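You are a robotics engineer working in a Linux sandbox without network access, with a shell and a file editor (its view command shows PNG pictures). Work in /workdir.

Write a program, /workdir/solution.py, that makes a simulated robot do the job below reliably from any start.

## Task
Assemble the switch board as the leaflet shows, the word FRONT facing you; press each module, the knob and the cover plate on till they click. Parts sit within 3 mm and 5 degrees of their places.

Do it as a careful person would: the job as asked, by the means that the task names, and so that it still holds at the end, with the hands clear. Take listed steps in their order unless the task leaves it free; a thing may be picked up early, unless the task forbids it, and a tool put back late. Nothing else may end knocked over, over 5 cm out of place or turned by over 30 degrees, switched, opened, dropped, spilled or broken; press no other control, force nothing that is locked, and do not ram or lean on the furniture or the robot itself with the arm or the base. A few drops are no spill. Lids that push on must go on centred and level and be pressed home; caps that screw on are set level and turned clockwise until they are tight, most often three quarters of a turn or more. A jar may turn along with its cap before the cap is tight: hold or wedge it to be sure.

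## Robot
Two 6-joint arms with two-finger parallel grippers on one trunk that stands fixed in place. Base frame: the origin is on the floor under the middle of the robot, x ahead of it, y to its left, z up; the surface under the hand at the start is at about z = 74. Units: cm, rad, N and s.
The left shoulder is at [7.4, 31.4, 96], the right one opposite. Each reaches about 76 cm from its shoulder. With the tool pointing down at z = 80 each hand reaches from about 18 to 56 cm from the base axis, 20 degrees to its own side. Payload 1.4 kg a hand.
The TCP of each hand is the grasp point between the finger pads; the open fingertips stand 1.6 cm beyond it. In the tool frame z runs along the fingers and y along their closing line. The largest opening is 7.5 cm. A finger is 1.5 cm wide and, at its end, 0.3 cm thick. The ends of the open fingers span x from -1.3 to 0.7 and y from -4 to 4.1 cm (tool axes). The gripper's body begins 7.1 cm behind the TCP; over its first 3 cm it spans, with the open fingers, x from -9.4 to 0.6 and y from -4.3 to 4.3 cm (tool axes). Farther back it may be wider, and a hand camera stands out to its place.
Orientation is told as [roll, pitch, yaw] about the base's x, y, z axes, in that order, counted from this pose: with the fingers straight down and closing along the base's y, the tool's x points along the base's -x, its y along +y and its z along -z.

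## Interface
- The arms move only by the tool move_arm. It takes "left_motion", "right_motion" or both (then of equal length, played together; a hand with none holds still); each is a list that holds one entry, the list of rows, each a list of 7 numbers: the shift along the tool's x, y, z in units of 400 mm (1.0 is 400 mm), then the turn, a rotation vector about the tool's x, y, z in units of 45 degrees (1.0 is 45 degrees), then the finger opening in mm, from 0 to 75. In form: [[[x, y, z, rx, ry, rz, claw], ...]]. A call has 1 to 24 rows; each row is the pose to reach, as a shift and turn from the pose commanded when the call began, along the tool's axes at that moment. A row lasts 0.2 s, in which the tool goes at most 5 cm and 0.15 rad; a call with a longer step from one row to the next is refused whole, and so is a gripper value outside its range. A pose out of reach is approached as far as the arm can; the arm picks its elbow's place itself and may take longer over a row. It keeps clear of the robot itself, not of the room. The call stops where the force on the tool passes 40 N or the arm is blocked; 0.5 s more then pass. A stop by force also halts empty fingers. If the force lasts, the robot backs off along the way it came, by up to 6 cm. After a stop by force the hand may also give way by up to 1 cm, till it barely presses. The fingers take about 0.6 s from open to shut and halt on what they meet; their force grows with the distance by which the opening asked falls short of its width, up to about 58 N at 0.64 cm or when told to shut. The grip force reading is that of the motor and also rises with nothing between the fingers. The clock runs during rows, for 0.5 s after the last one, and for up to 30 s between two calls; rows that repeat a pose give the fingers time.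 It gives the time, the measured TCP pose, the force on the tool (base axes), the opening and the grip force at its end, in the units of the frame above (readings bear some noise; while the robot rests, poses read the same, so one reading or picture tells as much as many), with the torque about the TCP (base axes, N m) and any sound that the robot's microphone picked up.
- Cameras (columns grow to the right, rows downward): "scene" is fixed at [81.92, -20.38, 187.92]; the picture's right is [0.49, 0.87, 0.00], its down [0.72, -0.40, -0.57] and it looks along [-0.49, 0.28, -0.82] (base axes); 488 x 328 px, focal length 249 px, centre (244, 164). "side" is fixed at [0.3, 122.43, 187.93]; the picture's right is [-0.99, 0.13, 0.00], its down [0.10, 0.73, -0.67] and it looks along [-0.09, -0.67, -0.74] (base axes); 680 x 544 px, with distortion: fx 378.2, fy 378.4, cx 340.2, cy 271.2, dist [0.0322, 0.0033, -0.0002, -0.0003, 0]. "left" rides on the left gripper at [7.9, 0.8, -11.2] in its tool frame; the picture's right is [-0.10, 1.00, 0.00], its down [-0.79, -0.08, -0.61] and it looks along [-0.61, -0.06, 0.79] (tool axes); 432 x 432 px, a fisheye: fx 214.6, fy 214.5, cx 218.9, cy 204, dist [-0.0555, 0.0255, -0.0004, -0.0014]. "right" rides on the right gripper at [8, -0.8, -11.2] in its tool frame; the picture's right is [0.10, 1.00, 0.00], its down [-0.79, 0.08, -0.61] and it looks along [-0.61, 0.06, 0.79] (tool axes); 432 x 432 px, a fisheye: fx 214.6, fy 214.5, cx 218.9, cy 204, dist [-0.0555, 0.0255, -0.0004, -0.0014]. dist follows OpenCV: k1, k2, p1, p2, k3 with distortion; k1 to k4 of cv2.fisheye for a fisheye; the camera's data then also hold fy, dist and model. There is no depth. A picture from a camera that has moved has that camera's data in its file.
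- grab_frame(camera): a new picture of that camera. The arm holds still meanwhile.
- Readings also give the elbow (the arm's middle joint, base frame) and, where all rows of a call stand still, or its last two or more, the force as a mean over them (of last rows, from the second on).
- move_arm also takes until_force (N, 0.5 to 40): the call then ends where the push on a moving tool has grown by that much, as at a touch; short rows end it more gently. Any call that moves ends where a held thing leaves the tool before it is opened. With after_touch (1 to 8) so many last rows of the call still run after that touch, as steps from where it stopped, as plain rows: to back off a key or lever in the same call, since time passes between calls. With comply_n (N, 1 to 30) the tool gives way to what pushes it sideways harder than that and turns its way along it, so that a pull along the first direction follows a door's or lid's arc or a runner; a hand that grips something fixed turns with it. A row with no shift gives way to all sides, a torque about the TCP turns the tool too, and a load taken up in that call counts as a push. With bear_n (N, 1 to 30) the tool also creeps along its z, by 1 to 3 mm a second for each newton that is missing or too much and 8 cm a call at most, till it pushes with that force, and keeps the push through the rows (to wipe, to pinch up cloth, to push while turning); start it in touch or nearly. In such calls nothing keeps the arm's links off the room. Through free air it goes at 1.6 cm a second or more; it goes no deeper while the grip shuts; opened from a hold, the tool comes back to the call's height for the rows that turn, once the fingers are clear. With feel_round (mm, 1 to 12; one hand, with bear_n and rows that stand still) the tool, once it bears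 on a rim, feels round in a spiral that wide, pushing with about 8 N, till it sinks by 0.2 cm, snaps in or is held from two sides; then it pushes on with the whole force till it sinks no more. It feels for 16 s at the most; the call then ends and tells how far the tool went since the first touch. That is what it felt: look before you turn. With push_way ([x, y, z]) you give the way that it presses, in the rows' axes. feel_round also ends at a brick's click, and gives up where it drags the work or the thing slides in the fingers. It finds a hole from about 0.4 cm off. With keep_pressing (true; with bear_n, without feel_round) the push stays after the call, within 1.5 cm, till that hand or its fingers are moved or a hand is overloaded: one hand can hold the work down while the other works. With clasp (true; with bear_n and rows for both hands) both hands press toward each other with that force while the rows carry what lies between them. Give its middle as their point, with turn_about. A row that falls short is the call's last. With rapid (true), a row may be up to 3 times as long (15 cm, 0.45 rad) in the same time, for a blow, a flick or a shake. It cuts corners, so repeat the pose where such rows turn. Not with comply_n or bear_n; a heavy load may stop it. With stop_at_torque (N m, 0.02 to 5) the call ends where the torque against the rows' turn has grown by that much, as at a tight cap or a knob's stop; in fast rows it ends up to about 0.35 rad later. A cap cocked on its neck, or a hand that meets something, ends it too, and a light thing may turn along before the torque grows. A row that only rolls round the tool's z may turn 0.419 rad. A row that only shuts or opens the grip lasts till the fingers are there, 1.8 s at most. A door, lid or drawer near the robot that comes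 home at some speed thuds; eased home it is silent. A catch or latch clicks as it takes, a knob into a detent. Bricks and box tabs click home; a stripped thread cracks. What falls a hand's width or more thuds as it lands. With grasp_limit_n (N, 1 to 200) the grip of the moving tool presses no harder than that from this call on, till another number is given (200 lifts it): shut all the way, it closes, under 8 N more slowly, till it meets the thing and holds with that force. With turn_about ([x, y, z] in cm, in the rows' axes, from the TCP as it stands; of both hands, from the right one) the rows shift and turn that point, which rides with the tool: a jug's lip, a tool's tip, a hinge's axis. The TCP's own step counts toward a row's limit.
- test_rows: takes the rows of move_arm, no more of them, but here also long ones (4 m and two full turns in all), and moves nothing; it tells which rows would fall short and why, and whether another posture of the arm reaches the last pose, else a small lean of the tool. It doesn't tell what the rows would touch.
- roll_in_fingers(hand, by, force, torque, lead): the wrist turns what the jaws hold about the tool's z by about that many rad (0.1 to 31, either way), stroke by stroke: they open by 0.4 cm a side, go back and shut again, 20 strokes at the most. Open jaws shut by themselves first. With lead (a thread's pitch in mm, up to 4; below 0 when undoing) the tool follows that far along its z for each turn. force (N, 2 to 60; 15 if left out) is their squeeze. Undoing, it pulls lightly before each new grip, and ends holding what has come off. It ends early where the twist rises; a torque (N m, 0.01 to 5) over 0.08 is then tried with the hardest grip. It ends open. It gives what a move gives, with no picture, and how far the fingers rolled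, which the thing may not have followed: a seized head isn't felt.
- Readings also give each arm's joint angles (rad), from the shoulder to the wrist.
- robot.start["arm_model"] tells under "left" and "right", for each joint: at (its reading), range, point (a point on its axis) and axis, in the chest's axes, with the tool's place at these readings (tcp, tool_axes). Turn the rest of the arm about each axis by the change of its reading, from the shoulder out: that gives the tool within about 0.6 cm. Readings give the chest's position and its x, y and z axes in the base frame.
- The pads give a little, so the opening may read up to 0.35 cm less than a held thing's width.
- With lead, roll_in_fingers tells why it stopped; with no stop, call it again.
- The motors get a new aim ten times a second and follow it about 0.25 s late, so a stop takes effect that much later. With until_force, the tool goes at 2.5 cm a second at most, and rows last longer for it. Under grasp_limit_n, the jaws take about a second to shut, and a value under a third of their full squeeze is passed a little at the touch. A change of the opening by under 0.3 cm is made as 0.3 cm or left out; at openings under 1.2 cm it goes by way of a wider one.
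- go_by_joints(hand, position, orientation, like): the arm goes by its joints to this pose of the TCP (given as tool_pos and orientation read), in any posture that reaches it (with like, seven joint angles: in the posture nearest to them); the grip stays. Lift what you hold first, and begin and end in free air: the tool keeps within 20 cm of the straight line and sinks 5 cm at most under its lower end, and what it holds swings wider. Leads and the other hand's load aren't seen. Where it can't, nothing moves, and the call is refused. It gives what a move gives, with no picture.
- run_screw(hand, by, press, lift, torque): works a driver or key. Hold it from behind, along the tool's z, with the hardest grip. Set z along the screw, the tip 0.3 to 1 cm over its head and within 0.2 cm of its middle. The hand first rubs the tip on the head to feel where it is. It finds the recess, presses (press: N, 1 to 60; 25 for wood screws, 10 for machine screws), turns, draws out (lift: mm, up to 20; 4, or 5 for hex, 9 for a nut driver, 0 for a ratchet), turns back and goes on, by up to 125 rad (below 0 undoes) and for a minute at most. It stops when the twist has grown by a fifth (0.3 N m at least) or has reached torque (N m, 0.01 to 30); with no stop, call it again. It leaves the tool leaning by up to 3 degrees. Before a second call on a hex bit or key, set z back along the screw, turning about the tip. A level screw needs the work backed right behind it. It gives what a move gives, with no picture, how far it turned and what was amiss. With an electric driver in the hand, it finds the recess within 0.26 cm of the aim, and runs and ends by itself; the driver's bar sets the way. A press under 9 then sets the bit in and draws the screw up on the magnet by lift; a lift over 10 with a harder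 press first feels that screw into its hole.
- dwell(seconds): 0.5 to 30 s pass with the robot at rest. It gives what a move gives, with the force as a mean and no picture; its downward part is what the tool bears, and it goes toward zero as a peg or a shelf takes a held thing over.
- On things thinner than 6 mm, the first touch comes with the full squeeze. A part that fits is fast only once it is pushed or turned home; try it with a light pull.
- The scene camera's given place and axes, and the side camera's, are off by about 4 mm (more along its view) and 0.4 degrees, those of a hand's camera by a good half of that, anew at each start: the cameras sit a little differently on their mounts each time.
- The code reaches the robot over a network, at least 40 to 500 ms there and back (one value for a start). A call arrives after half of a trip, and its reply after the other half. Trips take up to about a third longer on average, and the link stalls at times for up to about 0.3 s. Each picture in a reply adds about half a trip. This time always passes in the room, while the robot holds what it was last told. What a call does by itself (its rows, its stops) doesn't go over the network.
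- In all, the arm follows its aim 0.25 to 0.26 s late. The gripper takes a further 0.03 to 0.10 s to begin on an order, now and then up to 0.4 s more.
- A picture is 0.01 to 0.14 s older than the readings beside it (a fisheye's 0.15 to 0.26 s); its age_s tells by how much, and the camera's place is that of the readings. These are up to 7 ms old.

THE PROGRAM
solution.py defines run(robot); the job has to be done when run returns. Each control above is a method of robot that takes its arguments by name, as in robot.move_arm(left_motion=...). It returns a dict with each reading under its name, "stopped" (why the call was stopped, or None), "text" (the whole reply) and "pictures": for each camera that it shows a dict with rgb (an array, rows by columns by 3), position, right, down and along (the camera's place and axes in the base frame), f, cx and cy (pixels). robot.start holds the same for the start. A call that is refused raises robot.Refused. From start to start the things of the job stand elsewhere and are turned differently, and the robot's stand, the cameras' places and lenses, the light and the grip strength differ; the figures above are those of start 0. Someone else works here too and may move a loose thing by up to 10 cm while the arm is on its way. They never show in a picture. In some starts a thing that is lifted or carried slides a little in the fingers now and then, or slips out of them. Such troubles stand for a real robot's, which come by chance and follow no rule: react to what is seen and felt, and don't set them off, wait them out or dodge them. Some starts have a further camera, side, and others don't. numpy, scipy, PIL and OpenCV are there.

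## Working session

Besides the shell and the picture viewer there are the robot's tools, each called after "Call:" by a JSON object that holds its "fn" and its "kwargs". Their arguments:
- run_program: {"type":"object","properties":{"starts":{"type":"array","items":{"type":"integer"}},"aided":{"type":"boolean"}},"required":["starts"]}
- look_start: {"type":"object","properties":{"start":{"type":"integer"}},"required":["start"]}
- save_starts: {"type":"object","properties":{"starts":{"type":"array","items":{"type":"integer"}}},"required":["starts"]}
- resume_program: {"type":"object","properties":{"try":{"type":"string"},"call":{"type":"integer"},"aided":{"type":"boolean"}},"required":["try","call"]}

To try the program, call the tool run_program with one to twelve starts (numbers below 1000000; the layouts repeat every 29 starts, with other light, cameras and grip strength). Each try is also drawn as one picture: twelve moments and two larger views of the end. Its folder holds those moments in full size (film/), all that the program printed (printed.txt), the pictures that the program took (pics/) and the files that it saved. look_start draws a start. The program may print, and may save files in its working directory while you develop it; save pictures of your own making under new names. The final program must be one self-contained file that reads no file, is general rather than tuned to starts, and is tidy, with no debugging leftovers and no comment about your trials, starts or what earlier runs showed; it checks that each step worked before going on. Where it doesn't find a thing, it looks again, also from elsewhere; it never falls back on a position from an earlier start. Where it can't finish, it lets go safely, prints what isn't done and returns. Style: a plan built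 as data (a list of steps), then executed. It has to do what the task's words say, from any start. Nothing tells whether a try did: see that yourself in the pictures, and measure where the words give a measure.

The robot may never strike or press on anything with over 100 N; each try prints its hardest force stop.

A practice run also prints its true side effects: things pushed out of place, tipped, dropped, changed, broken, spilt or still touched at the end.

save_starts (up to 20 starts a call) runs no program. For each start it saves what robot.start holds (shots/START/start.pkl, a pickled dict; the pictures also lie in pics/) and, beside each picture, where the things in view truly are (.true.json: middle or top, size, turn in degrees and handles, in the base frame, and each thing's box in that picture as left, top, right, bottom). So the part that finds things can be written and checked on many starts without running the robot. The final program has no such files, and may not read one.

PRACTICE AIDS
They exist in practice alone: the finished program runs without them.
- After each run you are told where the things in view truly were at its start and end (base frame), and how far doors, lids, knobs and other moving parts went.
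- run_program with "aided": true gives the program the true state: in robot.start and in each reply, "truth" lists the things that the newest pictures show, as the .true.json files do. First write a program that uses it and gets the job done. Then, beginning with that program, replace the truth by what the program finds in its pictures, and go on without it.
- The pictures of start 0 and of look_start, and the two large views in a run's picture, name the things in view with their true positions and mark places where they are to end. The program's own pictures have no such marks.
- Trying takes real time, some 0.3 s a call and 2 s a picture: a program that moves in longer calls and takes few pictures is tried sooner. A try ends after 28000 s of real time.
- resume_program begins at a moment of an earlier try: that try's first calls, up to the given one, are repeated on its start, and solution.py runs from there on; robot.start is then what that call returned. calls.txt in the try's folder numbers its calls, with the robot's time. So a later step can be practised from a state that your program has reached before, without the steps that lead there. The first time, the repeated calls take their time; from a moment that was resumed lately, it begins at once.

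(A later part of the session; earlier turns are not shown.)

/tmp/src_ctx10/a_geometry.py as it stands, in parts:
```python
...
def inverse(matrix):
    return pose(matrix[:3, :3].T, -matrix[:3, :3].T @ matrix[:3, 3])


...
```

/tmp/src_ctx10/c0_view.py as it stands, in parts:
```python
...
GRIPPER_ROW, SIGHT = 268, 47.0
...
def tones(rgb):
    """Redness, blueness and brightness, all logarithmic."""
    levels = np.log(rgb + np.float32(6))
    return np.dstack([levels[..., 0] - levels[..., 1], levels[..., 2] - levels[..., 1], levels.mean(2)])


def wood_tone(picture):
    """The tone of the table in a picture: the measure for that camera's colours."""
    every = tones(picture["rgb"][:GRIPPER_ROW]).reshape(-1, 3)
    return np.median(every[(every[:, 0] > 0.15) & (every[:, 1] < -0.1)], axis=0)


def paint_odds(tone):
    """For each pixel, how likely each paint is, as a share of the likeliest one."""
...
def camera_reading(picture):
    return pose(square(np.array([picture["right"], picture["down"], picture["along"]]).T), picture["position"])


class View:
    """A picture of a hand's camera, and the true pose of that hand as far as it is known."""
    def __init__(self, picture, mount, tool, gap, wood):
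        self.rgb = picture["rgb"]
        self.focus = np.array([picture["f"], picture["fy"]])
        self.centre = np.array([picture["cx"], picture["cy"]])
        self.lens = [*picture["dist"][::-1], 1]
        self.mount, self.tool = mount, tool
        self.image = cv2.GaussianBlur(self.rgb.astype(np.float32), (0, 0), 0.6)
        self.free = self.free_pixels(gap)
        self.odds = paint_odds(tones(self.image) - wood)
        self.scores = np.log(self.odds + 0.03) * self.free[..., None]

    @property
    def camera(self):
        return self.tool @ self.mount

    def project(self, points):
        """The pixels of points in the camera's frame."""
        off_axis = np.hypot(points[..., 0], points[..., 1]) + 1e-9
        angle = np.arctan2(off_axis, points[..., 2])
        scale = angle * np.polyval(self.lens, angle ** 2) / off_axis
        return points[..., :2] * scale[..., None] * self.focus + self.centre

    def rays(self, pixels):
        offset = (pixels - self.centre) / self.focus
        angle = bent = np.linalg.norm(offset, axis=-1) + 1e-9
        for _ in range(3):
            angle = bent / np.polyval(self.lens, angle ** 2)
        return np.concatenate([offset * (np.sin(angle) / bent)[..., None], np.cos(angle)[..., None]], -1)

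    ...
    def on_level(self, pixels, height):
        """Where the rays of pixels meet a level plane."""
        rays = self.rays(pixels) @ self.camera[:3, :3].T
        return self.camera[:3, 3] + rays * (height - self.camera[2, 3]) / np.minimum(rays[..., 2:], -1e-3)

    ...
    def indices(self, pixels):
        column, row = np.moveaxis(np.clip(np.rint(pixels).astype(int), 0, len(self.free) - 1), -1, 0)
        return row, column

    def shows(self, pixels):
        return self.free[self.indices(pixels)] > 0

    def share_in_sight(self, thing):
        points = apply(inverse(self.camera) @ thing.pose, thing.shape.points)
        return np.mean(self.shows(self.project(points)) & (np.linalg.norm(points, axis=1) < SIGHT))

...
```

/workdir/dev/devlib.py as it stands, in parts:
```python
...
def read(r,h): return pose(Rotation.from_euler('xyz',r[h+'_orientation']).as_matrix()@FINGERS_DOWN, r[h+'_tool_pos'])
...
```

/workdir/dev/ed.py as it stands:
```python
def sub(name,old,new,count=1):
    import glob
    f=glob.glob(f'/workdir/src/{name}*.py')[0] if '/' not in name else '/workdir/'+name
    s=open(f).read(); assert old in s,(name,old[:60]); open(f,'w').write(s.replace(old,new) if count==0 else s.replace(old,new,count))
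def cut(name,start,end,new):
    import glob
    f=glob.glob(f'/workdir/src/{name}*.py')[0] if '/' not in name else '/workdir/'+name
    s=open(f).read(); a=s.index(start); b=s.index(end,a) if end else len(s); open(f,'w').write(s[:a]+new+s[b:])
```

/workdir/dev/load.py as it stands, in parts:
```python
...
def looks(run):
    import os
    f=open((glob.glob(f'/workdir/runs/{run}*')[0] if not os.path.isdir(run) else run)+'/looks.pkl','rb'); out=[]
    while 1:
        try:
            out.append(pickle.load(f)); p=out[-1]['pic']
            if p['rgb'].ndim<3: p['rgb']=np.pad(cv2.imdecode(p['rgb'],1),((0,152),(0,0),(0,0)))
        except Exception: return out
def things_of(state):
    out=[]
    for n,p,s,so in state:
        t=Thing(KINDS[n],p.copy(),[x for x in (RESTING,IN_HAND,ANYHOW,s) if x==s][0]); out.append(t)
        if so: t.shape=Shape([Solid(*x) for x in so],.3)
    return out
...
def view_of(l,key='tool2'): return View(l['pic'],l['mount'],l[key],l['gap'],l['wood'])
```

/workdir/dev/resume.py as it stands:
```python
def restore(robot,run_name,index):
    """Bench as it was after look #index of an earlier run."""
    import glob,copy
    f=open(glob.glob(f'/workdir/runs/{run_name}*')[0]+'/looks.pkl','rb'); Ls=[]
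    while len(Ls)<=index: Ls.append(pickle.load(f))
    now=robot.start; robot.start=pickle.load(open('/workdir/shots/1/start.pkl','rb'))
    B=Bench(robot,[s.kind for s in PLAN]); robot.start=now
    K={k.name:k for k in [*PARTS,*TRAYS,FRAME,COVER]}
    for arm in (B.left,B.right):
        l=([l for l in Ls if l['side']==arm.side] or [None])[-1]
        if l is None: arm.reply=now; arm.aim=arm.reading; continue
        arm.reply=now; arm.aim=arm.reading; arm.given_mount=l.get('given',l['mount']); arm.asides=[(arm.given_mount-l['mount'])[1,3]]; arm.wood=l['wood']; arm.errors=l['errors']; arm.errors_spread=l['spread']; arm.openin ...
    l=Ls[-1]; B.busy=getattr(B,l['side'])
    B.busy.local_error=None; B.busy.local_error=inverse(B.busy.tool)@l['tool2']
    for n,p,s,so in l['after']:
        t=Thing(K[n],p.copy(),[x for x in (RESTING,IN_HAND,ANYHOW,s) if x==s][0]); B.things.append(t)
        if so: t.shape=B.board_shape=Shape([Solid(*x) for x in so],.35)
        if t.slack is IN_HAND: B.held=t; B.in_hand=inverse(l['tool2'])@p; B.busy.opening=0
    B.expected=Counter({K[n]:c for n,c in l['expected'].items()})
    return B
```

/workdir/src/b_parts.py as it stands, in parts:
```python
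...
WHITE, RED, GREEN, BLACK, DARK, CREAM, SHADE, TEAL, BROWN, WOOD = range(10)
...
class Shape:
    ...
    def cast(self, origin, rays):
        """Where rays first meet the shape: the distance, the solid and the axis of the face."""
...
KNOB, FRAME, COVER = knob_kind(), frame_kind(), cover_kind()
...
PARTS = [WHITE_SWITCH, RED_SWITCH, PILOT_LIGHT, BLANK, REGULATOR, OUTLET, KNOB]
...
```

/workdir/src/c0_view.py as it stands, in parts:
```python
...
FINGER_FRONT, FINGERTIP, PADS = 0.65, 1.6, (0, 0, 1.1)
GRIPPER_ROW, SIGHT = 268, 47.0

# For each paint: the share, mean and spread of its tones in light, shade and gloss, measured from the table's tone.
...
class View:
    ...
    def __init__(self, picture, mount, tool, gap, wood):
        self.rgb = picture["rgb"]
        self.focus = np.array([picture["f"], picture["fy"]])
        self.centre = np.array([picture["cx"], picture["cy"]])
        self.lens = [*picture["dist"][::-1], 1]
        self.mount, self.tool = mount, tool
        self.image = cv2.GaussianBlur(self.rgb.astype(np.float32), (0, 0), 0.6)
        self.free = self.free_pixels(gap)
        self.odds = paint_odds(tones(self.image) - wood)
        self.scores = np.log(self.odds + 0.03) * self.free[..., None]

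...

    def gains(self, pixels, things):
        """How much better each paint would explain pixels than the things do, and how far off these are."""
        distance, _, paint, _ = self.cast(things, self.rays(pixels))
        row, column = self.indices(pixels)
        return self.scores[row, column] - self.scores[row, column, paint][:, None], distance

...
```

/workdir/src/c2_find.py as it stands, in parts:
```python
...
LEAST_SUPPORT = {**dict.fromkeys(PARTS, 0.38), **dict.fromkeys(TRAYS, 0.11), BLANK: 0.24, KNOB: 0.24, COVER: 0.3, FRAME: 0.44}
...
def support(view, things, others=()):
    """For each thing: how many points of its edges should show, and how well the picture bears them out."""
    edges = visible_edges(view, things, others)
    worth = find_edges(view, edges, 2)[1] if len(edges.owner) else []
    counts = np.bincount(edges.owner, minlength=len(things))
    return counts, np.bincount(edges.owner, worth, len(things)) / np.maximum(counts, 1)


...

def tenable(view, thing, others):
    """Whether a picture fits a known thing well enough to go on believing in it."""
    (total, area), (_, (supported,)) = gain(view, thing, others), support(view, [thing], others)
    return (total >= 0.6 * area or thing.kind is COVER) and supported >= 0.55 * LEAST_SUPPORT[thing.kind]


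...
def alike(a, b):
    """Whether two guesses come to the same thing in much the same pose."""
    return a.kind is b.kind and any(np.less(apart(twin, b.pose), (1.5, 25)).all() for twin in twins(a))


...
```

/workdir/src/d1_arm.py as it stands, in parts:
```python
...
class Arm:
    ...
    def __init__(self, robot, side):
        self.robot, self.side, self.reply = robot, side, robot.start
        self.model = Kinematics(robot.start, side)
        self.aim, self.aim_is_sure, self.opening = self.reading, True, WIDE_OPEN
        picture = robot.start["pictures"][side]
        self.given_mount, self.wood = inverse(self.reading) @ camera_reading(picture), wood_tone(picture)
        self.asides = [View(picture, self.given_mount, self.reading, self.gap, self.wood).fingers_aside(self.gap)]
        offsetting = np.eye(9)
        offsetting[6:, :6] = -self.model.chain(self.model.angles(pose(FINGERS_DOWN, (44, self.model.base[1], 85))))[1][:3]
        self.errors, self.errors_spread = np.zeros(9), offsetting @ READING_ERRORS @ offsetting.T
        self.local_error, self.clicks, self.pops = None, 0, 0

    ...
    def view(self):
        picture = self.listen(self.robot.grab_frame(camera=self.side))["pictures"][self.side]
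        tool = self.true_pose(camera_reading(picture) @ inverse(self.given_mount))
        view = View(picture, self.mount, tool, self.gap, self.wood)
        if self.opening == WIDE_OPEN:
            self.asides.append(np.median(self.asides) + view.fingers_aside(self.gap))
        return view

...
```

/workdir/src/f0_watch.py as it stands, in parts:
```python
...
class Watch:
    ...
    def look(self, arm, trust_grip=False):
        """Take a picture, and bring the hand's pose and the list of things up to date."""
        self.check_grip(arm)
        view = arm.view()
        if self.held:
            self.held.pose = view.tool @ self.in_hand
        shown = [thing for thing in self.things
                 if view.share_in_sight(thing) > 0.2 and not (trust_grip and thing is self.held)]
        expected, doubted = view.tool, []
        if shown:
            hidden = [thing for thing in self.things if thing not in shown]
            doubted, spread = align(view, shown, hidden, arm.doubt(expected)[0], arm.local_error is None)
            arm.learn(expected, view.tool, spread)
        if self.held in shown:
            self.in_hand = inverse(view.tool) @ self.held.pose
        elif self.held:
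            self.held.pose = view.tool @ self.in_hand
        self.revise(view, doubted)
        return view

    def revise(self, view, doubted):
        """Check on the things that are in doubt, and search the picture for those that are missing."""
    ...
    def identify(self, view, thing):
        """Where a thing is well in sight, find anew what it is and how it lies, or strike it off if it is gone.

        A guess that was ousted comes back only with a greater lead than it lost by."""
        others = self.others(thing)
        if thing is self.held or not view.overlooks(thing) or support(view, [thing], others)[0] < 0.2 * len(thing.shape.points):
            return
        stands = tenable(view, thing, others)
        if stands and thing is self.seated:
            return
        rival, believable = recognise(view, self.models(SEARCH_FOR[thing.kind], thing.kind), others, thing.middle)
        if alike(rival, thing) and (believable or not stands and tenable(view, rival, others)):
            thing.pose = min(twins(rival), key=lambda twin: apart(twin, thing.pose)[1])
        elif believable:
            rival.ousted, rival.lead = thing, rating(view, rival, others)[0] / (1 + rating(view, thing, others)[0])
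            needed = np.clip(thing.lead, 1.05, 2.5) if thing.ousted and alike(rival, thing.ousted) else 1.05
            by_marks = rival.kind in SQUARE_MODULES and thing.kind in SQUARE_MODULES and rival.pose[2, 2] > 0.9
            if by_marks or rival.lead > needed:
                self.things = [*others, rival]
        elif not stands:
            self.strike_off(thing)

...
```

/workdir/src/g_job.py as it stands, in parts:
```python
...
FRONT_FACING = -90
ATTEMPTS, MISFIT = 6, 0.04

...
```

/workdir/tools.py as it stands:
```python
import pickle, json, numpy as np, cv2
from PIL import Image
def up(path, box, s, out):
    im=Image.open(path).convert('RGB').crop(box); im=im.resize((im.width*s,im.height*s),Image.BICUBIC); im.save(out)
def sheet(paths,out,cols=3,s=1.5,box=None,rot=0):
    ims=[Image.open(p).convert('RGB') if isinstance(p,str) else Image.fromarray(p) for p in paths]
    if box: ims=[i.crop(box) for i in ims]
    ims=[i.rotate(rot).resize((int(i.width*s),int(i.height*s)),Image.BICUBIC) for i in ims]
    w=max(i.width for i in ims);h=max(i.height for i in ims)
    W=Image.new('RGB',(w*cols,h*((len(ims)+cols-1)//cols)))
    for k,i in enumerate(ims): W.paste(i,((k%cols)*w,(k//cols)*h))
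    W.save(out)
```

View /workdir/v/a.png

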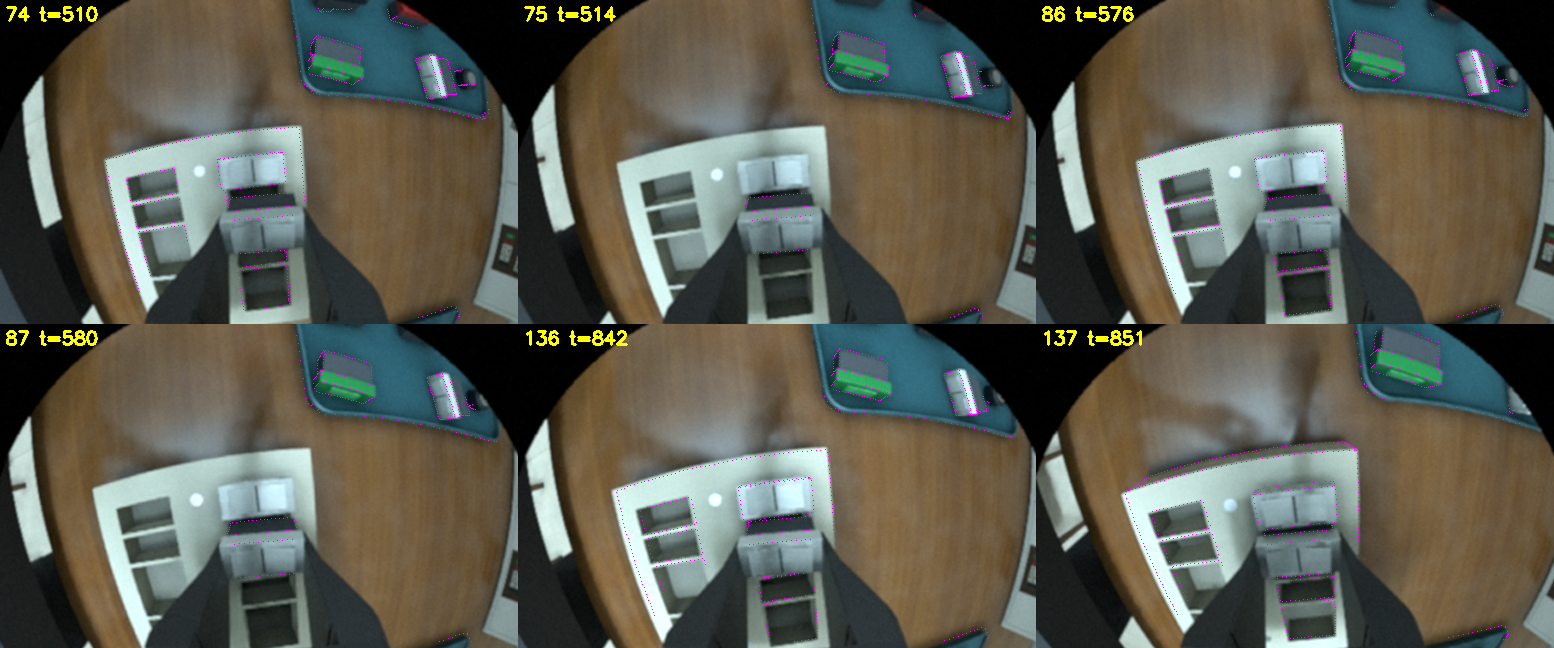

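```bash
cd /workdir && cat > dev/tone.py <<'EOF'
exec(open('dev/load.py').read())
np.set_printoptions(suppress=True,precision=2,linewidth=200)
import glob,collections
for run in sorted(sum([glob.glob('runs/%s*'%a) for a in sys.argv[1:]],[])):
    f=open(run+'/looks.pkl','rb'); S=collections.defaultdict(list); sup=[]
    for i in range(70):
        try: l=pickle.load(f)
        except Exception: break
        if l['side']!='left' or i%3: continue
        p=l['pic']; p['rgb']=np.pad(cv2.imdecode(p['rgb'],1),((0,152),(0,0),(0,0)))
        v=view_of(l); T=things_of(l['after']); px=np.mgrid[0:432:4,0:268:4].reshape(2,-1).T; px=px[v.shows(px)]
        d,who,paint,face=v.cast(T,v.rays(px)); t=(tones(v.image)-l['wood'])[px[:,1],px[:,0]]
        g=v.on_level(px,74); near=(g[:,0]>22)&(g[:,0]<62)&(np.abs(g[:,1])<50)
        for k in (CREAM,TEAL,WOOD):
            m=(paint==k)&(near|(k!=WOOD))
            if m.sum()>150: S[k].append(np.median(t[m],0))
        fr=[x for x in T if x.kind is FRAME]
        if fr and v.share_in_sight(fr[0])>.5: sup.append(support(v,fr,[x for x in T if x is not fr[0]])[1][0])
        w=l['wood']
    print(run[-3:],'ref',w,'cream',np.median(S[CREAM],0),'teal',np.median(S[TEAL],0),'wood',np.median(S[WOOD],0),'sup %.2f %.2f'%(min(sup),np.median(sup)),flush=True)
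EOF
(python3 dev/tone.py 061 055 > /tmp/t1.txt & python3 dev/tone.py 059 049 > /tmp/t2.txt; wait); cat /tmp/t1.txt /tmp/t2.txt
```

```text
310 ref [ 0.27 -0.3   4.51] cream [-0.3   0.25  0.92] teal [-0.75  0.41  0.02] wood [-0.01  0.01  0.11] sup 0.60 0.71
311 ref [ 0.31 -0.38  4.54] cream [-0.29  0.25  0.67] teal [-0.74  0.41 -0.22] wood [ 0.01  0.02 -0.01] sup 0.28 0.73
312 ref [ 0.28 -0.32  4.62] cream [-0.29  0.25  0.81] teal [-0.75  0.39 -0.17] wood [-0.01  0.01 -0.02] sup 0.41 0.70
313 ref [ 0.3  -0.35  4.48] cream [-0.29  0.23  0.65] teal [-0.74  0.4  -0.25] wood [ 0.   -0.   -0.08] sup 0.67 0.78
314 ref [ 0.27 -0.34  4.41] cream [-0.29  0.24  0.8 ] teal [-0.76  0.4  -0.15] wood [-0.02  0.05  0.01] sup 0.63 0.72
315 ref [ 0.32 -0.36  4.37] cream [-0.3   0.27  0.83] teal [-0.76  0.42 -0.14] wood [-0.    0.03  0.03] sup 0.30 0.51
316 ref [ 0.31 -0.37  4.35] cream [-0.29  0.24  0.7 ] teal [-0.78  0.4  -0.2 ] wood [-0.    0.02 -0.03] sup 0.29 0.76
317 ref [ 0.35 -0.32  4.32] cream [-0.27  0.22  0.84] teal [-0.73  0.39 -0.2 ] wood [ 0.01  0.01 -0.08] sup 0.39 0.74
318 ref [ 0.29 -0.33  4.43] cream [-0.29  0.24  0.68] teal [-0.76  0.41 -0.24] wood [-0.01  0.05  0.01] sup 0.60 0.77
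319 ref [ 0.31 -0.34  4.41] cream [-0.29  0.25  0.62] teal [-0.73  0.41 -0.28] wood [ 0.    0.02 -0.08] sup 0.33 0.71
320 ref [ 0.22 -0.27  4.45] cream [-0.29  0.23  0.66] teal [-0.77  0.4  -0.28] wood [-0.01  0.02 -0.08] sup 0.55 0.70
321 ref [ 0.35 -0.41  4.34] cream [-0.28  0.24  0.71] teal [-0.74  0.4  -0.08] wood [0.01 0.01 0.02] sup 0.71 0.79
334 ref [ 0.18 -0.32  4.5 ] cream [-0.31  0.28  0.83] teal [-0.77  0.45 -0.14] wood [-0.04  0.09  0.16] sup 0.17 0.29
335 ref [ 0.29 -0.37  4.3 ] cream [-0.3   0.25  0.78] teal [-0.78  0.41 -0.18] wood [-0.01  0.02  0.01] sup 0.68 0.79
336 ref [ 0.28 -0.31  4.53] cream [-0.3   0.25  0.71] teal [-0.73  0.41 -0.15] wood [-0.    0.03  0.01] sup 0.59 0.69
337 ref [ 0.31 -0.37  4.53] cream [-0.28  0.24  0.83] teal [-0.74  0.4  -0.12] wood [ 0.01  0.01 -0.02] sup 0.73 0.80
338 ref [ 0.36 -0.42  4.41] cream [-0.29  0.25  0.73] teal [-0.76  0.42 -0.16] wood [0.01 0.03 0.05] sup 0.36 0.62
339 ref [ 0.32 -0.36  4.65] cream [-0.29  0.25  0.71] teal [-0.72  0.4  -0.16] wood [ 0.01  0.02 -0.03] sup 0.39 0.59
340 ref [ 0.3  -0.29  4.42] cream [-0.29  0.23  0.78] teal [-0.76  0.41 -0.2 ] wood [-0.01  0.03 -0.02] sup 0.54 0.73
341 ref [ 0.28 -0.33  4.61] cream [-0.29  0.25  0.78] teal [-0.74  0.4  -0.09] wood [-0.01  0.02 -0.02] sup 0.36 0.70
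342 ref [ 0.28 -0.31  4.5 ] cream [-0.29  0.23  0.6 ] teal [-0.72  0.39 -0.3 ] wood [ 0.    0.02 -0.09] sup 0.58 0.72
343 ref [ 0.3  -0.38  4.62] cream [-0.3   0.27  0.8 ] teal [-0.75  0.4  -0.19] wood [-0.01  0.03 -0.04] sup 0.28 0.56
344 ref [ 0.3  -0.31  4.46] cream [-0.29  0.23  0.76] teal [-0.77  0.41 -0.25] wood [-0.01  0.03 -0.04] sup 0.63 0.77
362 ref [ 0.31 -0.35  4.57] cream [-0.3   0.27  0.91] teal [-0.76  0.42 -0.16] wood [-0.01  0.03  0.07] sup 0.54 0.70
300 ref [ 0.3  -0.3   4.46] cream [-0.29  0.24  0.74] teal [-0.74  0.41 -0.2 ] wood [-0.01  0.03 -0.01] sup 0.45 0.72
301 ref [ 0.29 -0.29  4.44] cream [-0.29  0.23  0.66] teal [-0.75  0.4  -0.19] wood [-0.01  0.04  0.02] sup 0.49 0.69
302 ref [ 0.28 -0.27  4.43] cream [-0.28  0.22  0.87] teal [-0.76  0.39 -0.07] wood [-0.01  0.02  0.08] sup 0.63 0.80
303 ref [ 0.3  -0.33  4.51] cream [-0.29  0.23  0.66] teal [-0.76  0.41 -0.31] wood [-0.01  0.03 -0.11] sup 0.62 0.76
304 ref [ 0.27 -0.29  4.61] cream [-0.29  0.25  0.79] teal [-0.78  0.41 -0.16] wood [-0.01  0.03  0.05] sup 0.62 0.75
305 ref [ 0.34 -0.34  4.42] cream [-0.28  0.23  0.61] teal [-0.75  0.4  -0.31] wood [-0.    0.03 -0.08] sup 0.38 0.69
306 ref [ 0.32 -0.36  4.44] cream [-0.29  0.24  0.79] teal [-0.76  0.41 -0.22] wood [ 0.    0.02 -0.02] sup 0.46 0.78
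307 ref [ 0.32 -0.32  4.53] cream [-0.3   0.25  0.67] teal [-0.73  0.41 -0.25] wood [-0.01  0.04 -0.08] sup 0.61 0.76
308 ref [ 0.27 -0.27  4.47] cream [-0.29  0.22  0.82] teal [-0.68  0.38 -0.26] wood [-0.    0.01 -0.04] sup 0.60 0.81
309 ref [ 0.27 -0.3   4.56] cream [-0.3   0.25  0.68] teal [-0.78  0.42 -0.25] wood [-0.01  0.03 -0.05] sup 0.20 0.68
322 ref [ 0.28 -0.33  4.65] cream [-0.28  0.24  0.78] teal [-0.71  0.39 -0.14] wood [-0.    0.03 -0.04] sup 0.25 0.72
323 ref [ 0.32 -0.32  4.7 ] cream [-0.29  0.22  0.65] teal [-0.76  0.39 -0.25] wood [-0.    0.01 -0.07] sup 0.32 0.70
324 ref [ 0.33 -0.34  4.33] cream [-0.28  0.23  0.86] teal [-0.72  0.4  -0.22] wood [ 0.01  0.01 -0.07] sup 0.44 0.78
325 ref [ 0.28 -0.31  4.52] cream [-0.28  0.23  0.82] teal [-0.7   0.39 -0.16] wood [-0.01  0.02 -0.09] sup 0.61 0.76
326 ref [ 0.3  -0.33  4.61] cream [-0.28  0.24  0.72] teal [-0.74  0.4  -0.26] wood [-0.01  0.04 -0.09] sup 0.35 0.63
327 ref [ 0.31 -0.29  4.32] cream [-0.29  0.23  0.73] teal [-0.71  0.41 -0.16] wood [-0.02  0.06 -0.02] sup 0.45 0.56
328 ref [ 0.33 -0.33  4.55] cream [-0.29  0.24  0.69] teal [-0.77  0.41 -0.26] wood [-0.    0.02 -0.06] sup 0.00 0.77
329 ref [ 0.29 -0.32  4.53] cream [-0.29  0.23  0.71] teal [-0.75  0.4  -0.24] wood [-0.    0.02 -0.09] sup 0.33 0.67
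330 ref [ 0.29 -0.3   4.64] cream [-0.29  0.24  0.63] teal [-0.76  0.41 -0.2 ] wood [-0.01  0.03 -0.01] sup 0.28 0.70
331 ref [ 0.27 -0.33  4.32] cream [-0.29  0.24  0.73] teal [-0.79  0.41 -0.2 ] wood [-0.02  0.05 -0.07] sup 0.60 0.75
332 ref [ 0.27 -0.3   4.38] cream [-0.3   0.24  0.77] teal [-0.77  0.41 -0.19] wood [-0.02  0.04  0.01] sup 0.64 0.79
333 ref [ 0.32 -0.38  4.5 ] cream [-0.29  0.26  0.85] teal [-0.76  0.41 -0.13] wood [-0.    0.03  0.06] sup 0.27 0.68
```

```bash
cd /workdir && ls runs/061_start334/pics | head -5; cat > /tmp/k.py <<'EOF'
exec(open('dev/load.py').read())
np.set_printoptions(suppress=True,precision=2,linewidth=200)
for run,idx in (('061_start334',(0,74,75,87,99,140,200)),('061_start343',(0,20,40,60,80)),('055_start315',(0,20,40,60,80)),('059_start327',(0,20,31,40,60))):
  L=looks(run)
  for i in idx:
    l=L[i]; v=view_of(l); B=things_of(l['before']); T=things_of(l['after'])
    fr=[t for t in T if t.kind is FRAME] or [t for t in B if t.kind is FRAME]
    if not fr or v.share_in_sight(fr[0])<.3: continue
    o=[t for t in T if t.kind is not FRAME]
    px=np.mgrid[0:432:3,0:268:3].reshape(2,-1).T; px=px[v.shows(px)]
    d,who,paint,face=v.cast([*fr,*o],v.rays(px)); t=(tones(v.image)-l['wood'])[px[:,1],px[:,0]]; top=v.image[px[:,1],px[:,0]].max(1)
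    m=(paint==CREAM); m2=m&(top<240)
    off=np.median(t[m2],0)-(-.285,.235,0); off[2]=0
    v2=View(l['pic'],l['mount'],l['tool2'],l['gap'],l['wood']+off)
    print(run[-3:],i,'sat %.2f'%(1-m2.sum()/m.sum()),'off',off,'sup %.2f -> %.2f'%(support(v,fr,o)[1][0],support(v2,fr,o)[1][0]),'others',support(v,o,fr)[1][support(v,o,fr)[0]>25],support(v2,o,fr)[1][support(v,o,fr)[0]>25])
EOF
python3 /tmp/k.py
```

```text
000_left.json
000_left.png
000_right.json
000_right.png
000_scene.json
334 0 sat 0.34 off [-0.02  0.03  0.  ] sup 0.55 -> 0.73 others [0.5  0.48 0.67 0.75 0.62 0.64 0.65 0.64 0.64 0.4 ] [0.53 0.45 0.73 0.75 0.63 0.73 0.8  0.72 0.68 0.4 ]
334 74 sat 0.07 off [-0.03  0.05  0.  ] sup 0.26 -> 0.63 others [0.3  0.49 0.57 0.62 0.48] [0.41 0.67 0.79 0.66 0.42]
334 75 sat 0.08 off [-0.03  0.05  0.  ] sup 0.24 -> 0.54 others [0.34 0.44 0.57 0.6 ] [0.49 0.6  0.77 0.66]
334 87 sat 0.10 off [-0.04  0.05  0.  ] sup 0.21 -> 0.49 others [0.33 0.4  0.6  0.6 ] [0.48 0.53 0.81 0.67]
334 99 sat 0.01 off [-0.03  0.05  0.  ] sup 0.20 -> 0.41 others [0.29 0.38 0.54 0.61] [0.43 0.51 0.79 0.67]
334 200 sat 0.54 off [-0.01  0.08  0.  ] sup 0.26 -> 0.27 others [0.58 0.53 0.17 0.74 0.33 0.46] [0.62 0.56 0.27 0.69 0.53 0.35]
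343 0 sat 0.16 off [-0.01  0.01  0.  ] sup 0.85 -> 0.86 others [0.48 0.82 0.77 0.7  0.64 0.64 0.73 0.7  0.79 0.75 0.61] [0.5  0.83 0.8  0.71 0.67 0.66 0.73 0.7  0.83 0.76 0.61]
343 20 sat 0.00 off [-0.01  0.01  0.  ] sup 0.60 -> 0.68 others [0.37 0.75 0.7  0.5  0.42 0.79 0.76 0.65] [0.38 0.75 0.7  0.53 0.49 0.86 0.77 0.65]
343 40 sat 0.13 off [-0.    0.01  0.  ] sup 0.58 -> 0.63 others [0.42 0.5  0.79 0.68 0.68 0.71 0.8  0.64] [0.43 0.49 0.79 0.69 0.69 0.73 0.81 0.64]
343 80 sat 0.21 off [-0.    0.01  0.  ] sup 0.61 -> 0.64 others [0.36 0.77 0.59 0.72 0.86] [0.37 0.77 0.61 0.75 0.86]
315 0 sat 0.00 off [-0.01  0.01  0.  ] sup 0.86 -> 0.86 others [0.57 0.81 0.9  0.72 0.87 0.78 0.78 0.78 0.67 0.83 0.67 0.61] [0.6  0.82 0.91 0.74 0.88 0.79 0.79 0.81 0.67 0.83 0.7  0.62]
315 20 sat 0.00 off [-0.01  0.02  0.  ] sup 0.59 -> 0.73 others [0.41 0.72 0.8  0.82 0.71 0.77 0.81] [0.45 0.79 0.81 0.84 0.72 0.77 0.69]
315 40 sat 0.00 off [-0.01  0.02  0.  ] sup 0.49 -> 0.60 others [0.42 0.46 0.8  0.76 0.73 0.8  0.34 0.75 0.7  0.73] [0.47 0.41 0.86 0.82 0.74 0.83 0.34 0.76 0.71 0.75]
315 60 sat 0.00 off [-0.01  0.02  0.  ] sup 0.62 -> 0.73 others [0.43 0.49 0.31 0.79 0.7  0.72] [0.48 0.48 0.32 0.81 0.7  0.74]
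315 80 sat 0.00 off [-0.01  0.02  0.  ] sup 0.64 -> 0.76 others [0.42 0.66 0.76 0.73 0.73 0.75] [0.47 0.64 0.77 0.73 0.73 0.77]
327 0 sat 0.00 off [ 0.   -0.01  0.  ] sup 0.82 -> 0.81 others [0.61 0.79 0.7  0.74 0.8  0.79 0.85 0.75 0.74 0.77 0.53] [0.6  0.77 0.7  0.72 0.79 0.79 0.84 0.72 0.7  0.77 0.52]
327 20 sat 0.00 off [-0.   -0.01  0.  ] sup 0.60 -> 0.60 others [0.77 0.63 0.6  0.83 0.54 0.46 0.58 0.7  0.62 0.73 0.61] [0.76 0.63 0.6  0.83 0.54 0.48 0.59 0.69 0.62 0.72 0.63]
327 31 sat 0.00 off [-0.01  0.    0.  ] sup 0.52 -> 0.52 others [0.08 0.55 0.87 0.69 0.79 0.54 0.69 0.6  0.7  0.78 0.72 0.51] [0.08 0.56 0.87 0.7  0.79 0.54 0.7  0.61 0.71 0.78 0.72 0.5 ]
327 40 sat 0.00 off [-0. -0.  0.] sup 0.56 -> 0.56 others [0.12 0.55 0.85 0.69 0.78 0.54 0.67 0.63 0.74 0.78 0.73 0.41] [0.12 0.56 0.86 0.69 0.77 0.54 0.68 0.63 0.74 0.78 0.73 0.41]
327 60 sat 0.00 off [-0.01  0.    0.  ] sup 0.45 -> 0.45 others [0.15 0.58 0.87 0.67 0.77 0.67 0.6  0.59 0.8  0.8  0.67 0.45] [0.15 0.59 0.87 0.67 0.77 0.67 0.62 0.6  0.8  0.81 0.66 0.44]
```

```bash
cd /workdir && cat > /tmp/k.py <<'EOF'
exec(open('dev/load.py').read())
np.set_printoptions(suppress=True,precision=2,linewidth=200)
for run in ('061_start334','061_start343','061_start339','061_start338'):
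  L=looks(run); A=[]
  for l in L[::5]:
    if l['side']!='left': continue
    v=view_of(l); T=things_of(l['after'])
    px=np.mgrid[0:432:3,0:268:3].reshape(2,-1).T; px=px[v.shows(px)]
    d,who,paint,face=v.cast(T,v.rays(px)); m=paint==CREAM; px=px[m]
    A.append(np.c_[(tones(v.image)-l['wood'])[px[:,1],px[:,0]],v.image[px[:,1],px[:,0]].max(1),v.odds[px[:,1],px[:,0],CREAM],v.odds[px[:,1],px[:,0],WHITE]])
  A=np.vstack(A); print(run,l['wood'])
  for lo,hi in ((100,150),(150,180),(180,210),(210,230),(230,240),(240,247),(247,252),(252,256)):
    q=A[(A[:,3]>=lo)&(A[:,3]<hi)]
    if len(q)>50: print('  ',lo,hi,'%.2f'%(len(q)/len(A)),np.median(q[:,:3],0),'odds cream/white',q[:,4:].mean(0))
EOF
python3 /tmp/k.py
```

```text
061_start334 [ 0.3  -0.33  4.63]
   100 150 0.12 [-0.32  0.26  0.38] odds cream/white [0.28 0.88]
   150 180 0.17 [-0.32  0.29  0.6 ] odds cream/white [0.25 0.94]
   180 210 0.26 [-0.32  0.29  0.76] odds cream/white [0.26 0.96]
   210 230 0.17 [-0.32  0.29  0.87] odds cream/white [0.35 0.95]
   230 240 0.07 [-0.31  0.29  0.93] odds cream/white [0.38 0.97]
   240 247 0.05 [-0.31  0.29  0.97] odds cream/white [0.31 1.  ]
   247 252 0.03 [-0.31  0.29  1.  ] odds cream/white [0.23 1.  ]
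   252 256 0.10 [-0.28  0.32  1.03] odds cream/white [0.14 0.93]
061_start343 [ 0.32 -0.38  4.67]
   100 150 0.15 [-0.28  0.21  0.21] odds cream/white [0.75 0.27]
   150 180 0.14 [-0.29  0.24  0.47] odds cream/white [0.95 0.31]
   180 210 0.21 [-0.29  0.24  0.63] odds cream/white [0.95 0.22]
   210 230 0.16 [-0.29  0.25  0.75] odds cream/white [0.94 0.26]
   230 240 0.11 [-0.3   0.26  0.82] odds cream/white [0.89 0.44]
   240 247 0.06 [-0.3   0.27  0.86] odds cream/white [0.81 0.64]
   247 252 0.05 [-0.3   0.29  0.89] odds cream/white [0.46 0.84]
   252 256 0.08 [-0.3   0.31  0.92] odds cream/white [0.21 0.95]
061_start339 [ 0.31 -0.33  4.68]
   100 150 0.11 [-0.27  0.21  0.2 ] odds cream/white [0.72 0.2 ]
   150 180 0.13 [-0.28  0.23  0.43] odds cream/white [0.95 0.25]
   180 210 0.22 [-0.28  0.24  0.59] odds cream/white [0.97 0.14]
   210 230 0.18 [-0.28  0.24  0.71] odds cream/white [0.96 0.15]
   230 240 0.11 [-0.29  0.26  0.78] odds cream/white [0.93 0.34]
   240 247 0.10 [-0.3   0.27  0.82] odds cream/white [0.8  0.61]
   247 252 0.06 [-0.3   0.27  0.85] odds cream/white [0.75 0.61]
   252 256 0.08 [-0.31  0.28  0.88] odds cream/white [0.55 0.75]
061_start338 [ 0.38 -0.38  4.63]
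   100 150 0.19 [-0.28  0.22  0.38] odds cream/white [0.92 0.29]
   150 180 0.20 [-0.29  0.25  0.65] odds cream/white [0.97 0.31]
   180 210 0.28 [-0.29  0.25  0.81] odds cream/white [0.96 0.25]
   210 230 0.17 [-0.3   0.26  0.93] odds cream/white [0.82 0.53]
   230 240 0.07 [-0.31  0.28  1.  ] odds cream/white [0.52 0.83]
   240 247 0.03 [-0.32  0.29  1.04] odds cream/white [0.37 0.87]
   247 252 0.01 [-0.31  0.27  1.06] odds cream/white [0.53 0.94]
   252 256 0.01 [-0.33  0.29  1.1 ] odds cream/white [0.13 1.  ]
```

```bash
cd /workdir && cat > /tmp/e.py <<'EOF'
exec(open('/workdir/dev/ed.py').read())
sub('c0','GRIPPER_ROW, SIGHT = 268, 47.0','GRIPPER_ROW, SIGHT = 268, 47.0\nOVEREXPOSED, FRAME_HUE = 238, (-0.285, 0.238)')
sub('c0','''        self.odds = paint_odds(tones(self.image) - wood)
''','''        self.tones, self.overexposed = tones(self.image) - wood, self.image.max(2) > OVEREXPOSED
        self.odds = paint_odds(self.tones)
        self.odds[..., CREAM] = np.maximum(self.odds[..., CREAM], 0.7 * self.overexposed * self.odds[..., WHITE])
''')
sub('c0','''    def gains(self, pixels, things):''','''    def colour_cast(self, things):
        """How far the frame's top is off its hue, as far as the picture shows enough of it."""
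        pixels = np.mgrid[0:len(self.free):5, 0:GRIPPER_ROW:5].reshape(2, -1).T
        on_top = self.indices(pixels[self.shows(pixels) & (self.cast(things, self.rays(pixels))[2] == CREAM)])
        usable = (self.odds[on_top][:, [WHITE, CREAM]].max(1) > 0.5) & ~self.overexposed[on_top]
        if usable.sum() < max(100, 0.6 * len(usable)):
            return np.zeros(3)
        return np.r_[np.median(self.tones[on_top][usable, :2], axis=0) - FRAME_HUE, 0]

    def gains(self, pixels, things):''')
sub('f0','''        self.revise(view, doubted)
        return view''','''        arm.wood = arm.wood + 0.4 * view.colour_cast(self.things)
        self.revise(view, doubted)
        return view''')
EOF
python3 /tmp/e.py; cat > /tmp/k.py <<'EOF'
exec(open('dev/load.py').read())
np.set_printoptions(suppress=True,precision=2,linewidth=200)
for run in sys.argv[1:]:
  L=looks(run); w={}; S=[]; P=[]; W=[]
  for n,l in enumerate(L):
    if n>12 and n%3: continue
    w.setdefault(l['side'],l['wood']); T=things_of(l['after'])
    v=View(l['pic'],l['mount'],l['tool2'],l['gap'],w[l['side']])
    v0=view_of(l); v0.odds=paint_odds(v0.tones)
    w[l['side']]=w[l['side']]+.4*v.colour_cast(T)
    if l['side']=='left': W.append(w['left']-l['wood'])
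    if not T: continue
    c,s=support(v,T); s0=support(v0,T)[1]
    for t,a,b,k in zip(T,s0,s,c):
        if t.kind is FRAME and k>150: S.append((a,b))
        if t.kind in PARTS and k>40: P.append((a,b))
  print(run[-3:],'frame 0/10/50%',np.percentile(S,(0,10,50),axis=0).T.ravel(),'parts 5/50',np.percentile(P,(5,50),axis=0).T.ravel(),'shift',np.min(W,0)[:2],np.max(W,0)[:2],flush=True)
EOF
(python3 /tmp/k.py 061_start334 061_start343 061_start339 061_start337 055_start314 > /tmp/t1.txt & python3 /tmp/k.py 061_start338 055_start315 059_start326 059_start330 061_start342 > /tmp/t2.txt; wait); cat /tmp/t1.txt /tmp/t2.txt
```

```text
334 frame 0/10/50% [0.17 0.25 0.46 0.25 0.41 0.61] parts 5/50 [0.28 0.54 0.32 0.61] shift [-0.03  0.  ] [0.   0.05]
343 frame 0/10/50% [0.27 0.43 0.71 0.35 0.58 0.72] parts 5/50 [0.48 0.68 0.48 0.69] shift [-0.01 -0.01] [0.   0.01]
339 frame 0/10/50% [0.37 0.53 0.71 0.44 0.6  0.72] parts 5/50 [0.48 0.74 0.49 0.73] shift [-0. -0.] [0.01 0.01]
337 frame 0/10/50% [0.2  0.55 0.76 0.24 0.6  0.76] parts 5/50 [0.5  0.74 0.51 0.73] shift [ 0.   -0.01] [0.01 0.  ]
314 frame 0/10/50% [0.34 0.59 0.73 0.37 0.59 0.73] parts 5/50 [0.35 0.61 0.36 0.61] shift [-0.01 -0.04] [0.01 0.01]
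338 frame 0/10/50% [0.31 0.47 0.7  0.35 0.6  0.74] parts 5/50 [0.48 0.7  0.47 0.7 ] shift [-0.01 -0.  ] [0.   0.02]
315 frame 0/10/50% [0.29 0.37 0.62 0.33 0.48 0.7 ] parts 5/50 [0.49 0.72 0.49 0.74] shift [-0.02 -0.  ] [0.   0.04]
326 frame 0/10/50% [0.25 0.51 0.68 0.26 0.52 0.68] parts 5/50 [0.43 0.65 0.43 0.64] shift [ 0.   -0.01] [0.01 0.  ]
330 frame 0/10/50% [0.28 0.61 0.72 0.28 0.61 0.73] parts 5/50 [0.43 0.68 0.44 0.69] shift [-0.01 -0.03] [-0.    0.01]
342 frame 0/10/50% [0.26 0.59 0.76 0.28 0.56 0.75] parts 5/50 [0.42 0.68 0.41 0.68] shift [-0.01 -0.05] [ 0.02 -0.01]
```

```bash
cd /workdir && cut -c1-170 runs/061_start343/log.txt | awk '$1>=1150 && $1<=1345'; echo; cut -c1-170 runs/061_start342/log.txt | awk '$1>=700 && $1<=850'
```

```text
1161     True 2.58 [-0.04 -0.   -0.42  0.02  1.21 -0.01]
1176 pick? knob [31.6 30.2 74.9] up [ 0. -0.  1.] left tilt -0 w 2.7 open 4.9 merit 6.2 last #216 call 656
1191     True 2.58 [-0.18 -0.01  0.11 -0.03  1.7   0.  ]
1211    off#224 [-0.01  0.1   0.37  0.36 -0.23 -0.06] True
1232    call 689 stopped in row 2 (left hand): the force on the tool passed its limit at 40 N (the readings are from after the stop); the commanded pose is now the measur
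1232 TROUBLE the left arm was stopped short
1233 press 0 8 [ 0.09 -0.06 -1.08  0.12  0.06  0.03]
1235 TROUBLE the knob did not click
1235 RECOVER #226 call 692
1238    off#226 [-1.08  0.13  0.05  0.3  -1.47  0.48] True
1271    call 714 stopped in row 4 (left hand): the arm was blocked (hand on something outside); the commanded pose is now the measured one ['stopped in row 4 (left hand):
1271 TROUBLE the left arm was stopped short
1272 press 0 7 [-0.14  0.01 -1.08 -0.17 -0.17  0.06]
1274 TROUBLE the knob did not click
1274 RECOVER #230 call 717
1277    off#230 [-0.79  0.05 -0.08 -0.67 -6.6   0.5 ] True
1277 pick? knob [35.3  3.2 80. ] up [ 0.1 -0.   1. ] left tilt -7 w 2.7 open 4.9 merit 11.9 [32.13 30.  ] #231 call 719
1293     True 2.55 [ 0.19  0.02 -0.06  0.01 -7.45 -0.  ]
1306 pick? knob [32.2 30.2 74.9] up [0. 0. 1.] left tilt -0 w 2.7 open 4.9 merit 6.2 last #238 call 739
1317     True 2.58 [-0.19  0.01  0.03  0.01  2.36 -0.  ]
1334    off#245 [ 0.08  0.02  0.26  0.05 -0.27 -0.12] True

 711    call 402 None ['heard: snap'] [1.1, 0.5, 23.8]
 713 press 1 4 [-0.    0.14 -0.75 -0.19 -0.18 -0.01]
 715 MOUNT white switch [ 0.13 -0.03  1.45  0.19 -0.19 -0.21] board [ 31.3    6.94 -90.41] #130 call 404
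 715 pick? blank [54.3 32.4 76. ] up [ 0. -0.  1.] left tilt 0 w 4.5 open 6.7 merit 6.2 last #131 call 405
 728     True 4.4 [-0.03 -0.01 -0.21 -0.01  1.26  0.05]
 747    off#138 [-0.07 -0.26  2.21  0.03 -0.   -0.35] False
 766    off#142 [-0.11 -0.14  2.23  0.22  0.46 -0.19] False
 786    off#146 [-0.1  -0.25  2.23 -0.11  0.38 -0.33] False
 788 TROUBLE the blank won't go into its slot
 788 RECOVER #148 call 445
 802 pick? blank [54.2 32.8 76. ] up [-0. -0.  1.] left tilt 0 w 4.5 open 6.7 merit 6.2 last #151 call 454
 816     True 4.4 [ 0.02 -0.01 -0.16  0.24  1.23 -0.23]
 835    off#159 [ 0.04 -0.06  1.37  0.34  0.12 -0.44] True
 850    call 483 None ['heard: snap'] [0.0, -1.0, 24.8]
```

```bash
cd /workdir && cat > /tmp/e.py <<'EOF'
exec(open('/workdir/dev/ed.py').read())
cut('c0','    def colour_cast(self, things):','    def gains(self, pixels, things):','''    def wood_by_frame(self, things):
        """The measure for the camera's colours that gives the frame's top its hue; None if too little of it shows."""
        pixels = np.mgrid[0:len(self.free):5, 0:GRIPPER_ROW:5].reshape(2, -1).T
        on_top = self.indices(pixels[self.shows(pixels) & (self.cast(things, self.rays(pixels))[2] == CREAM)])
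        usable = (self.odds[on_top][:, [WHITE, CREAM]].max(1) > 0.5) & ~self.overexposed[on_top]
        if usable.sum() < max(100, 0.6 * len(usable)):
            return None
        return self.wood + np.r_[np.median(self.tones[on_top][usable, :2], axis=0) - FRAME_HUE, 0]

''')
sub('c0','self.mount, self.tool = mount, tool','self.mount, self.tool, self.wood = mount, tool, wood')
sub('f0','''        arm.wood = arm.wood + 0.4 * view.colour_cast(self.things)
''','''        if (wood := view.wood_by_frame(self.things)) is not None:
            arm.woods.append(wood)
''')
sub('d1','self.given_mount, self.wood = inverse(self.reading) @ camera_reading(picture), wood_tone(picture)','self.given_mount, self.woods = inverse(self.reading) @ camera_reading(picture), [wood_tone(picture)]')
sub('d1','''    @property
    def tool(self):''','''    @property
    def wood(self):
        return np.median(self.woods, axis=0).astype(np.float32)

    @property
    def tool(self):''')
sub('c2','def tenable(view, thing, others):','def tenable(view, thing, others, share=0.55):')
sub('c2','supported >= 0.55 * LEAST_SUPPORT[thing.kind]','supported >= share * LEAST_SUPPORT[thing.kind]')
sub('f0','''        if alike(rival, thing) and (believable or not stands and tenable(view, rival, others)):
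''','''        passable = not stands and tenable(view, rival, others, 0.25 if thing.kind is FRAME else 0.55)
        if alike(rival, thing) and (believable or passable):
''')
sub('g','ATTEMPTS, MISFIT = 6, 0.04','ATTEMPTS, MISFIT = 8, 0.04')
EOF
cat dev/ed.py; python3 /tmp/e.py; sed -i "s/arm.wood=l\['wood'\]/arm.woods=[l['wood']]/" dev/resume.py; grep -n "def wood_by_frame" -A12 src/c0_view.py; ./mk.sh spy; cat > /tmp/k.py <<'EOF'
exec(open('dev/load.py').read())
np.set_printoptions(suppress=True,precision=3,linewidth=200)
for run in sys.argv[1:]:
  L=looks(run); w={}; out=[]
  for n,l in enumerate(L[:120]):
    W=w.setdefault(l['side'],[l['wood']]); T=things_of(l['after'])
    v=View(l['pic'],l['mount'],l['tool2'],l['gap'],np.median(W,axis=0).astype(np.float32)); x=v.wood_by_frame(T)
    if x is not None: W.append(x)
    if n in (3,12,20,40,80,119): out.append((np.median(w['left'],axis=0)-w['left'][0])[:2])
  print(run[-3:],*out,len(w['left']))
EOF
python3 /tmp/k.py 061_start334 061_start342 055_start314
```

```text
def sub(name,old,new,count=1):
    import glob
    f=glob.glob(f'/workdir/src/{name}*.py')[0] if '/' not in name else '/workdir/'+name
    s=open(f).read(); assert old in s,(name,old[:60]); open(f,'w').write(s.replace(old,new) if count==0 else s.replace(old,new,count))
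def cut(name,start,end,new):
    import glob
    f=glob.glob(f'/workdir/src/{name}*.py')[0] if '/' not in name else '/workdir/'+name
    s=open(f).read(); a=s.index(start); b=s.index(end,a) if end else len(s); open(f,'w').write(s[:a]+new+s[b:])
145:    def wood_by_frame(self, things):
146-        """The measure for the camera's colours that gives the frame's top its hue; None if too little of it shows."""
147-        pixels = np.mgrid[0:len(self.free):5, 0:GRIPPER_ROW:5].reshape(2, -1).T
148-        on_top = self.indices(pixels[self.shows(pixels) & (self.cast(things, self.rays(pixels))[2] == CREAM)])
149-        usable = (self.odds[on_top][:, [WHITE, CREAM]].max(1) > 0.5) & ~self.overexposed[on_top]
150-        if usable.sum() < max(100, 0.6 * len(usable)):
151-            return None
152-        return self.wood + np.r_[np.median(self.tones[on_top][usable, :2], axis=0) - FRAME_HUE, 0]
153-
154-    def gains(self, pixels, things):
155-        """How much better each paint would explain pixels than the things do, and how far off these are."""
156-        distance, _, paint, _ = self.cast(things, self.rays(pixels))
157-        row, column = self.indices(pixels)
334 [-0.009  0.008] [-0.017  0.019] [-0.018  0.02 ] [-0.02   0.029] [-0.029  0.037] [-0.032  0.043] 25
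342 [ 0.009 -0.032] [ 0.017 -0.05 ] [ 0.005 -0.028] [-0.004 -0.01 ] [-0.003 -0.008] [-0.004 -0.009] 67
314 [ 0.003 -0.012] [ 0.008 -0.032] [-0.002 -0.013] [-0.004 -0.002] [-0.008  0.002] [-0.008  0.003] 70
```

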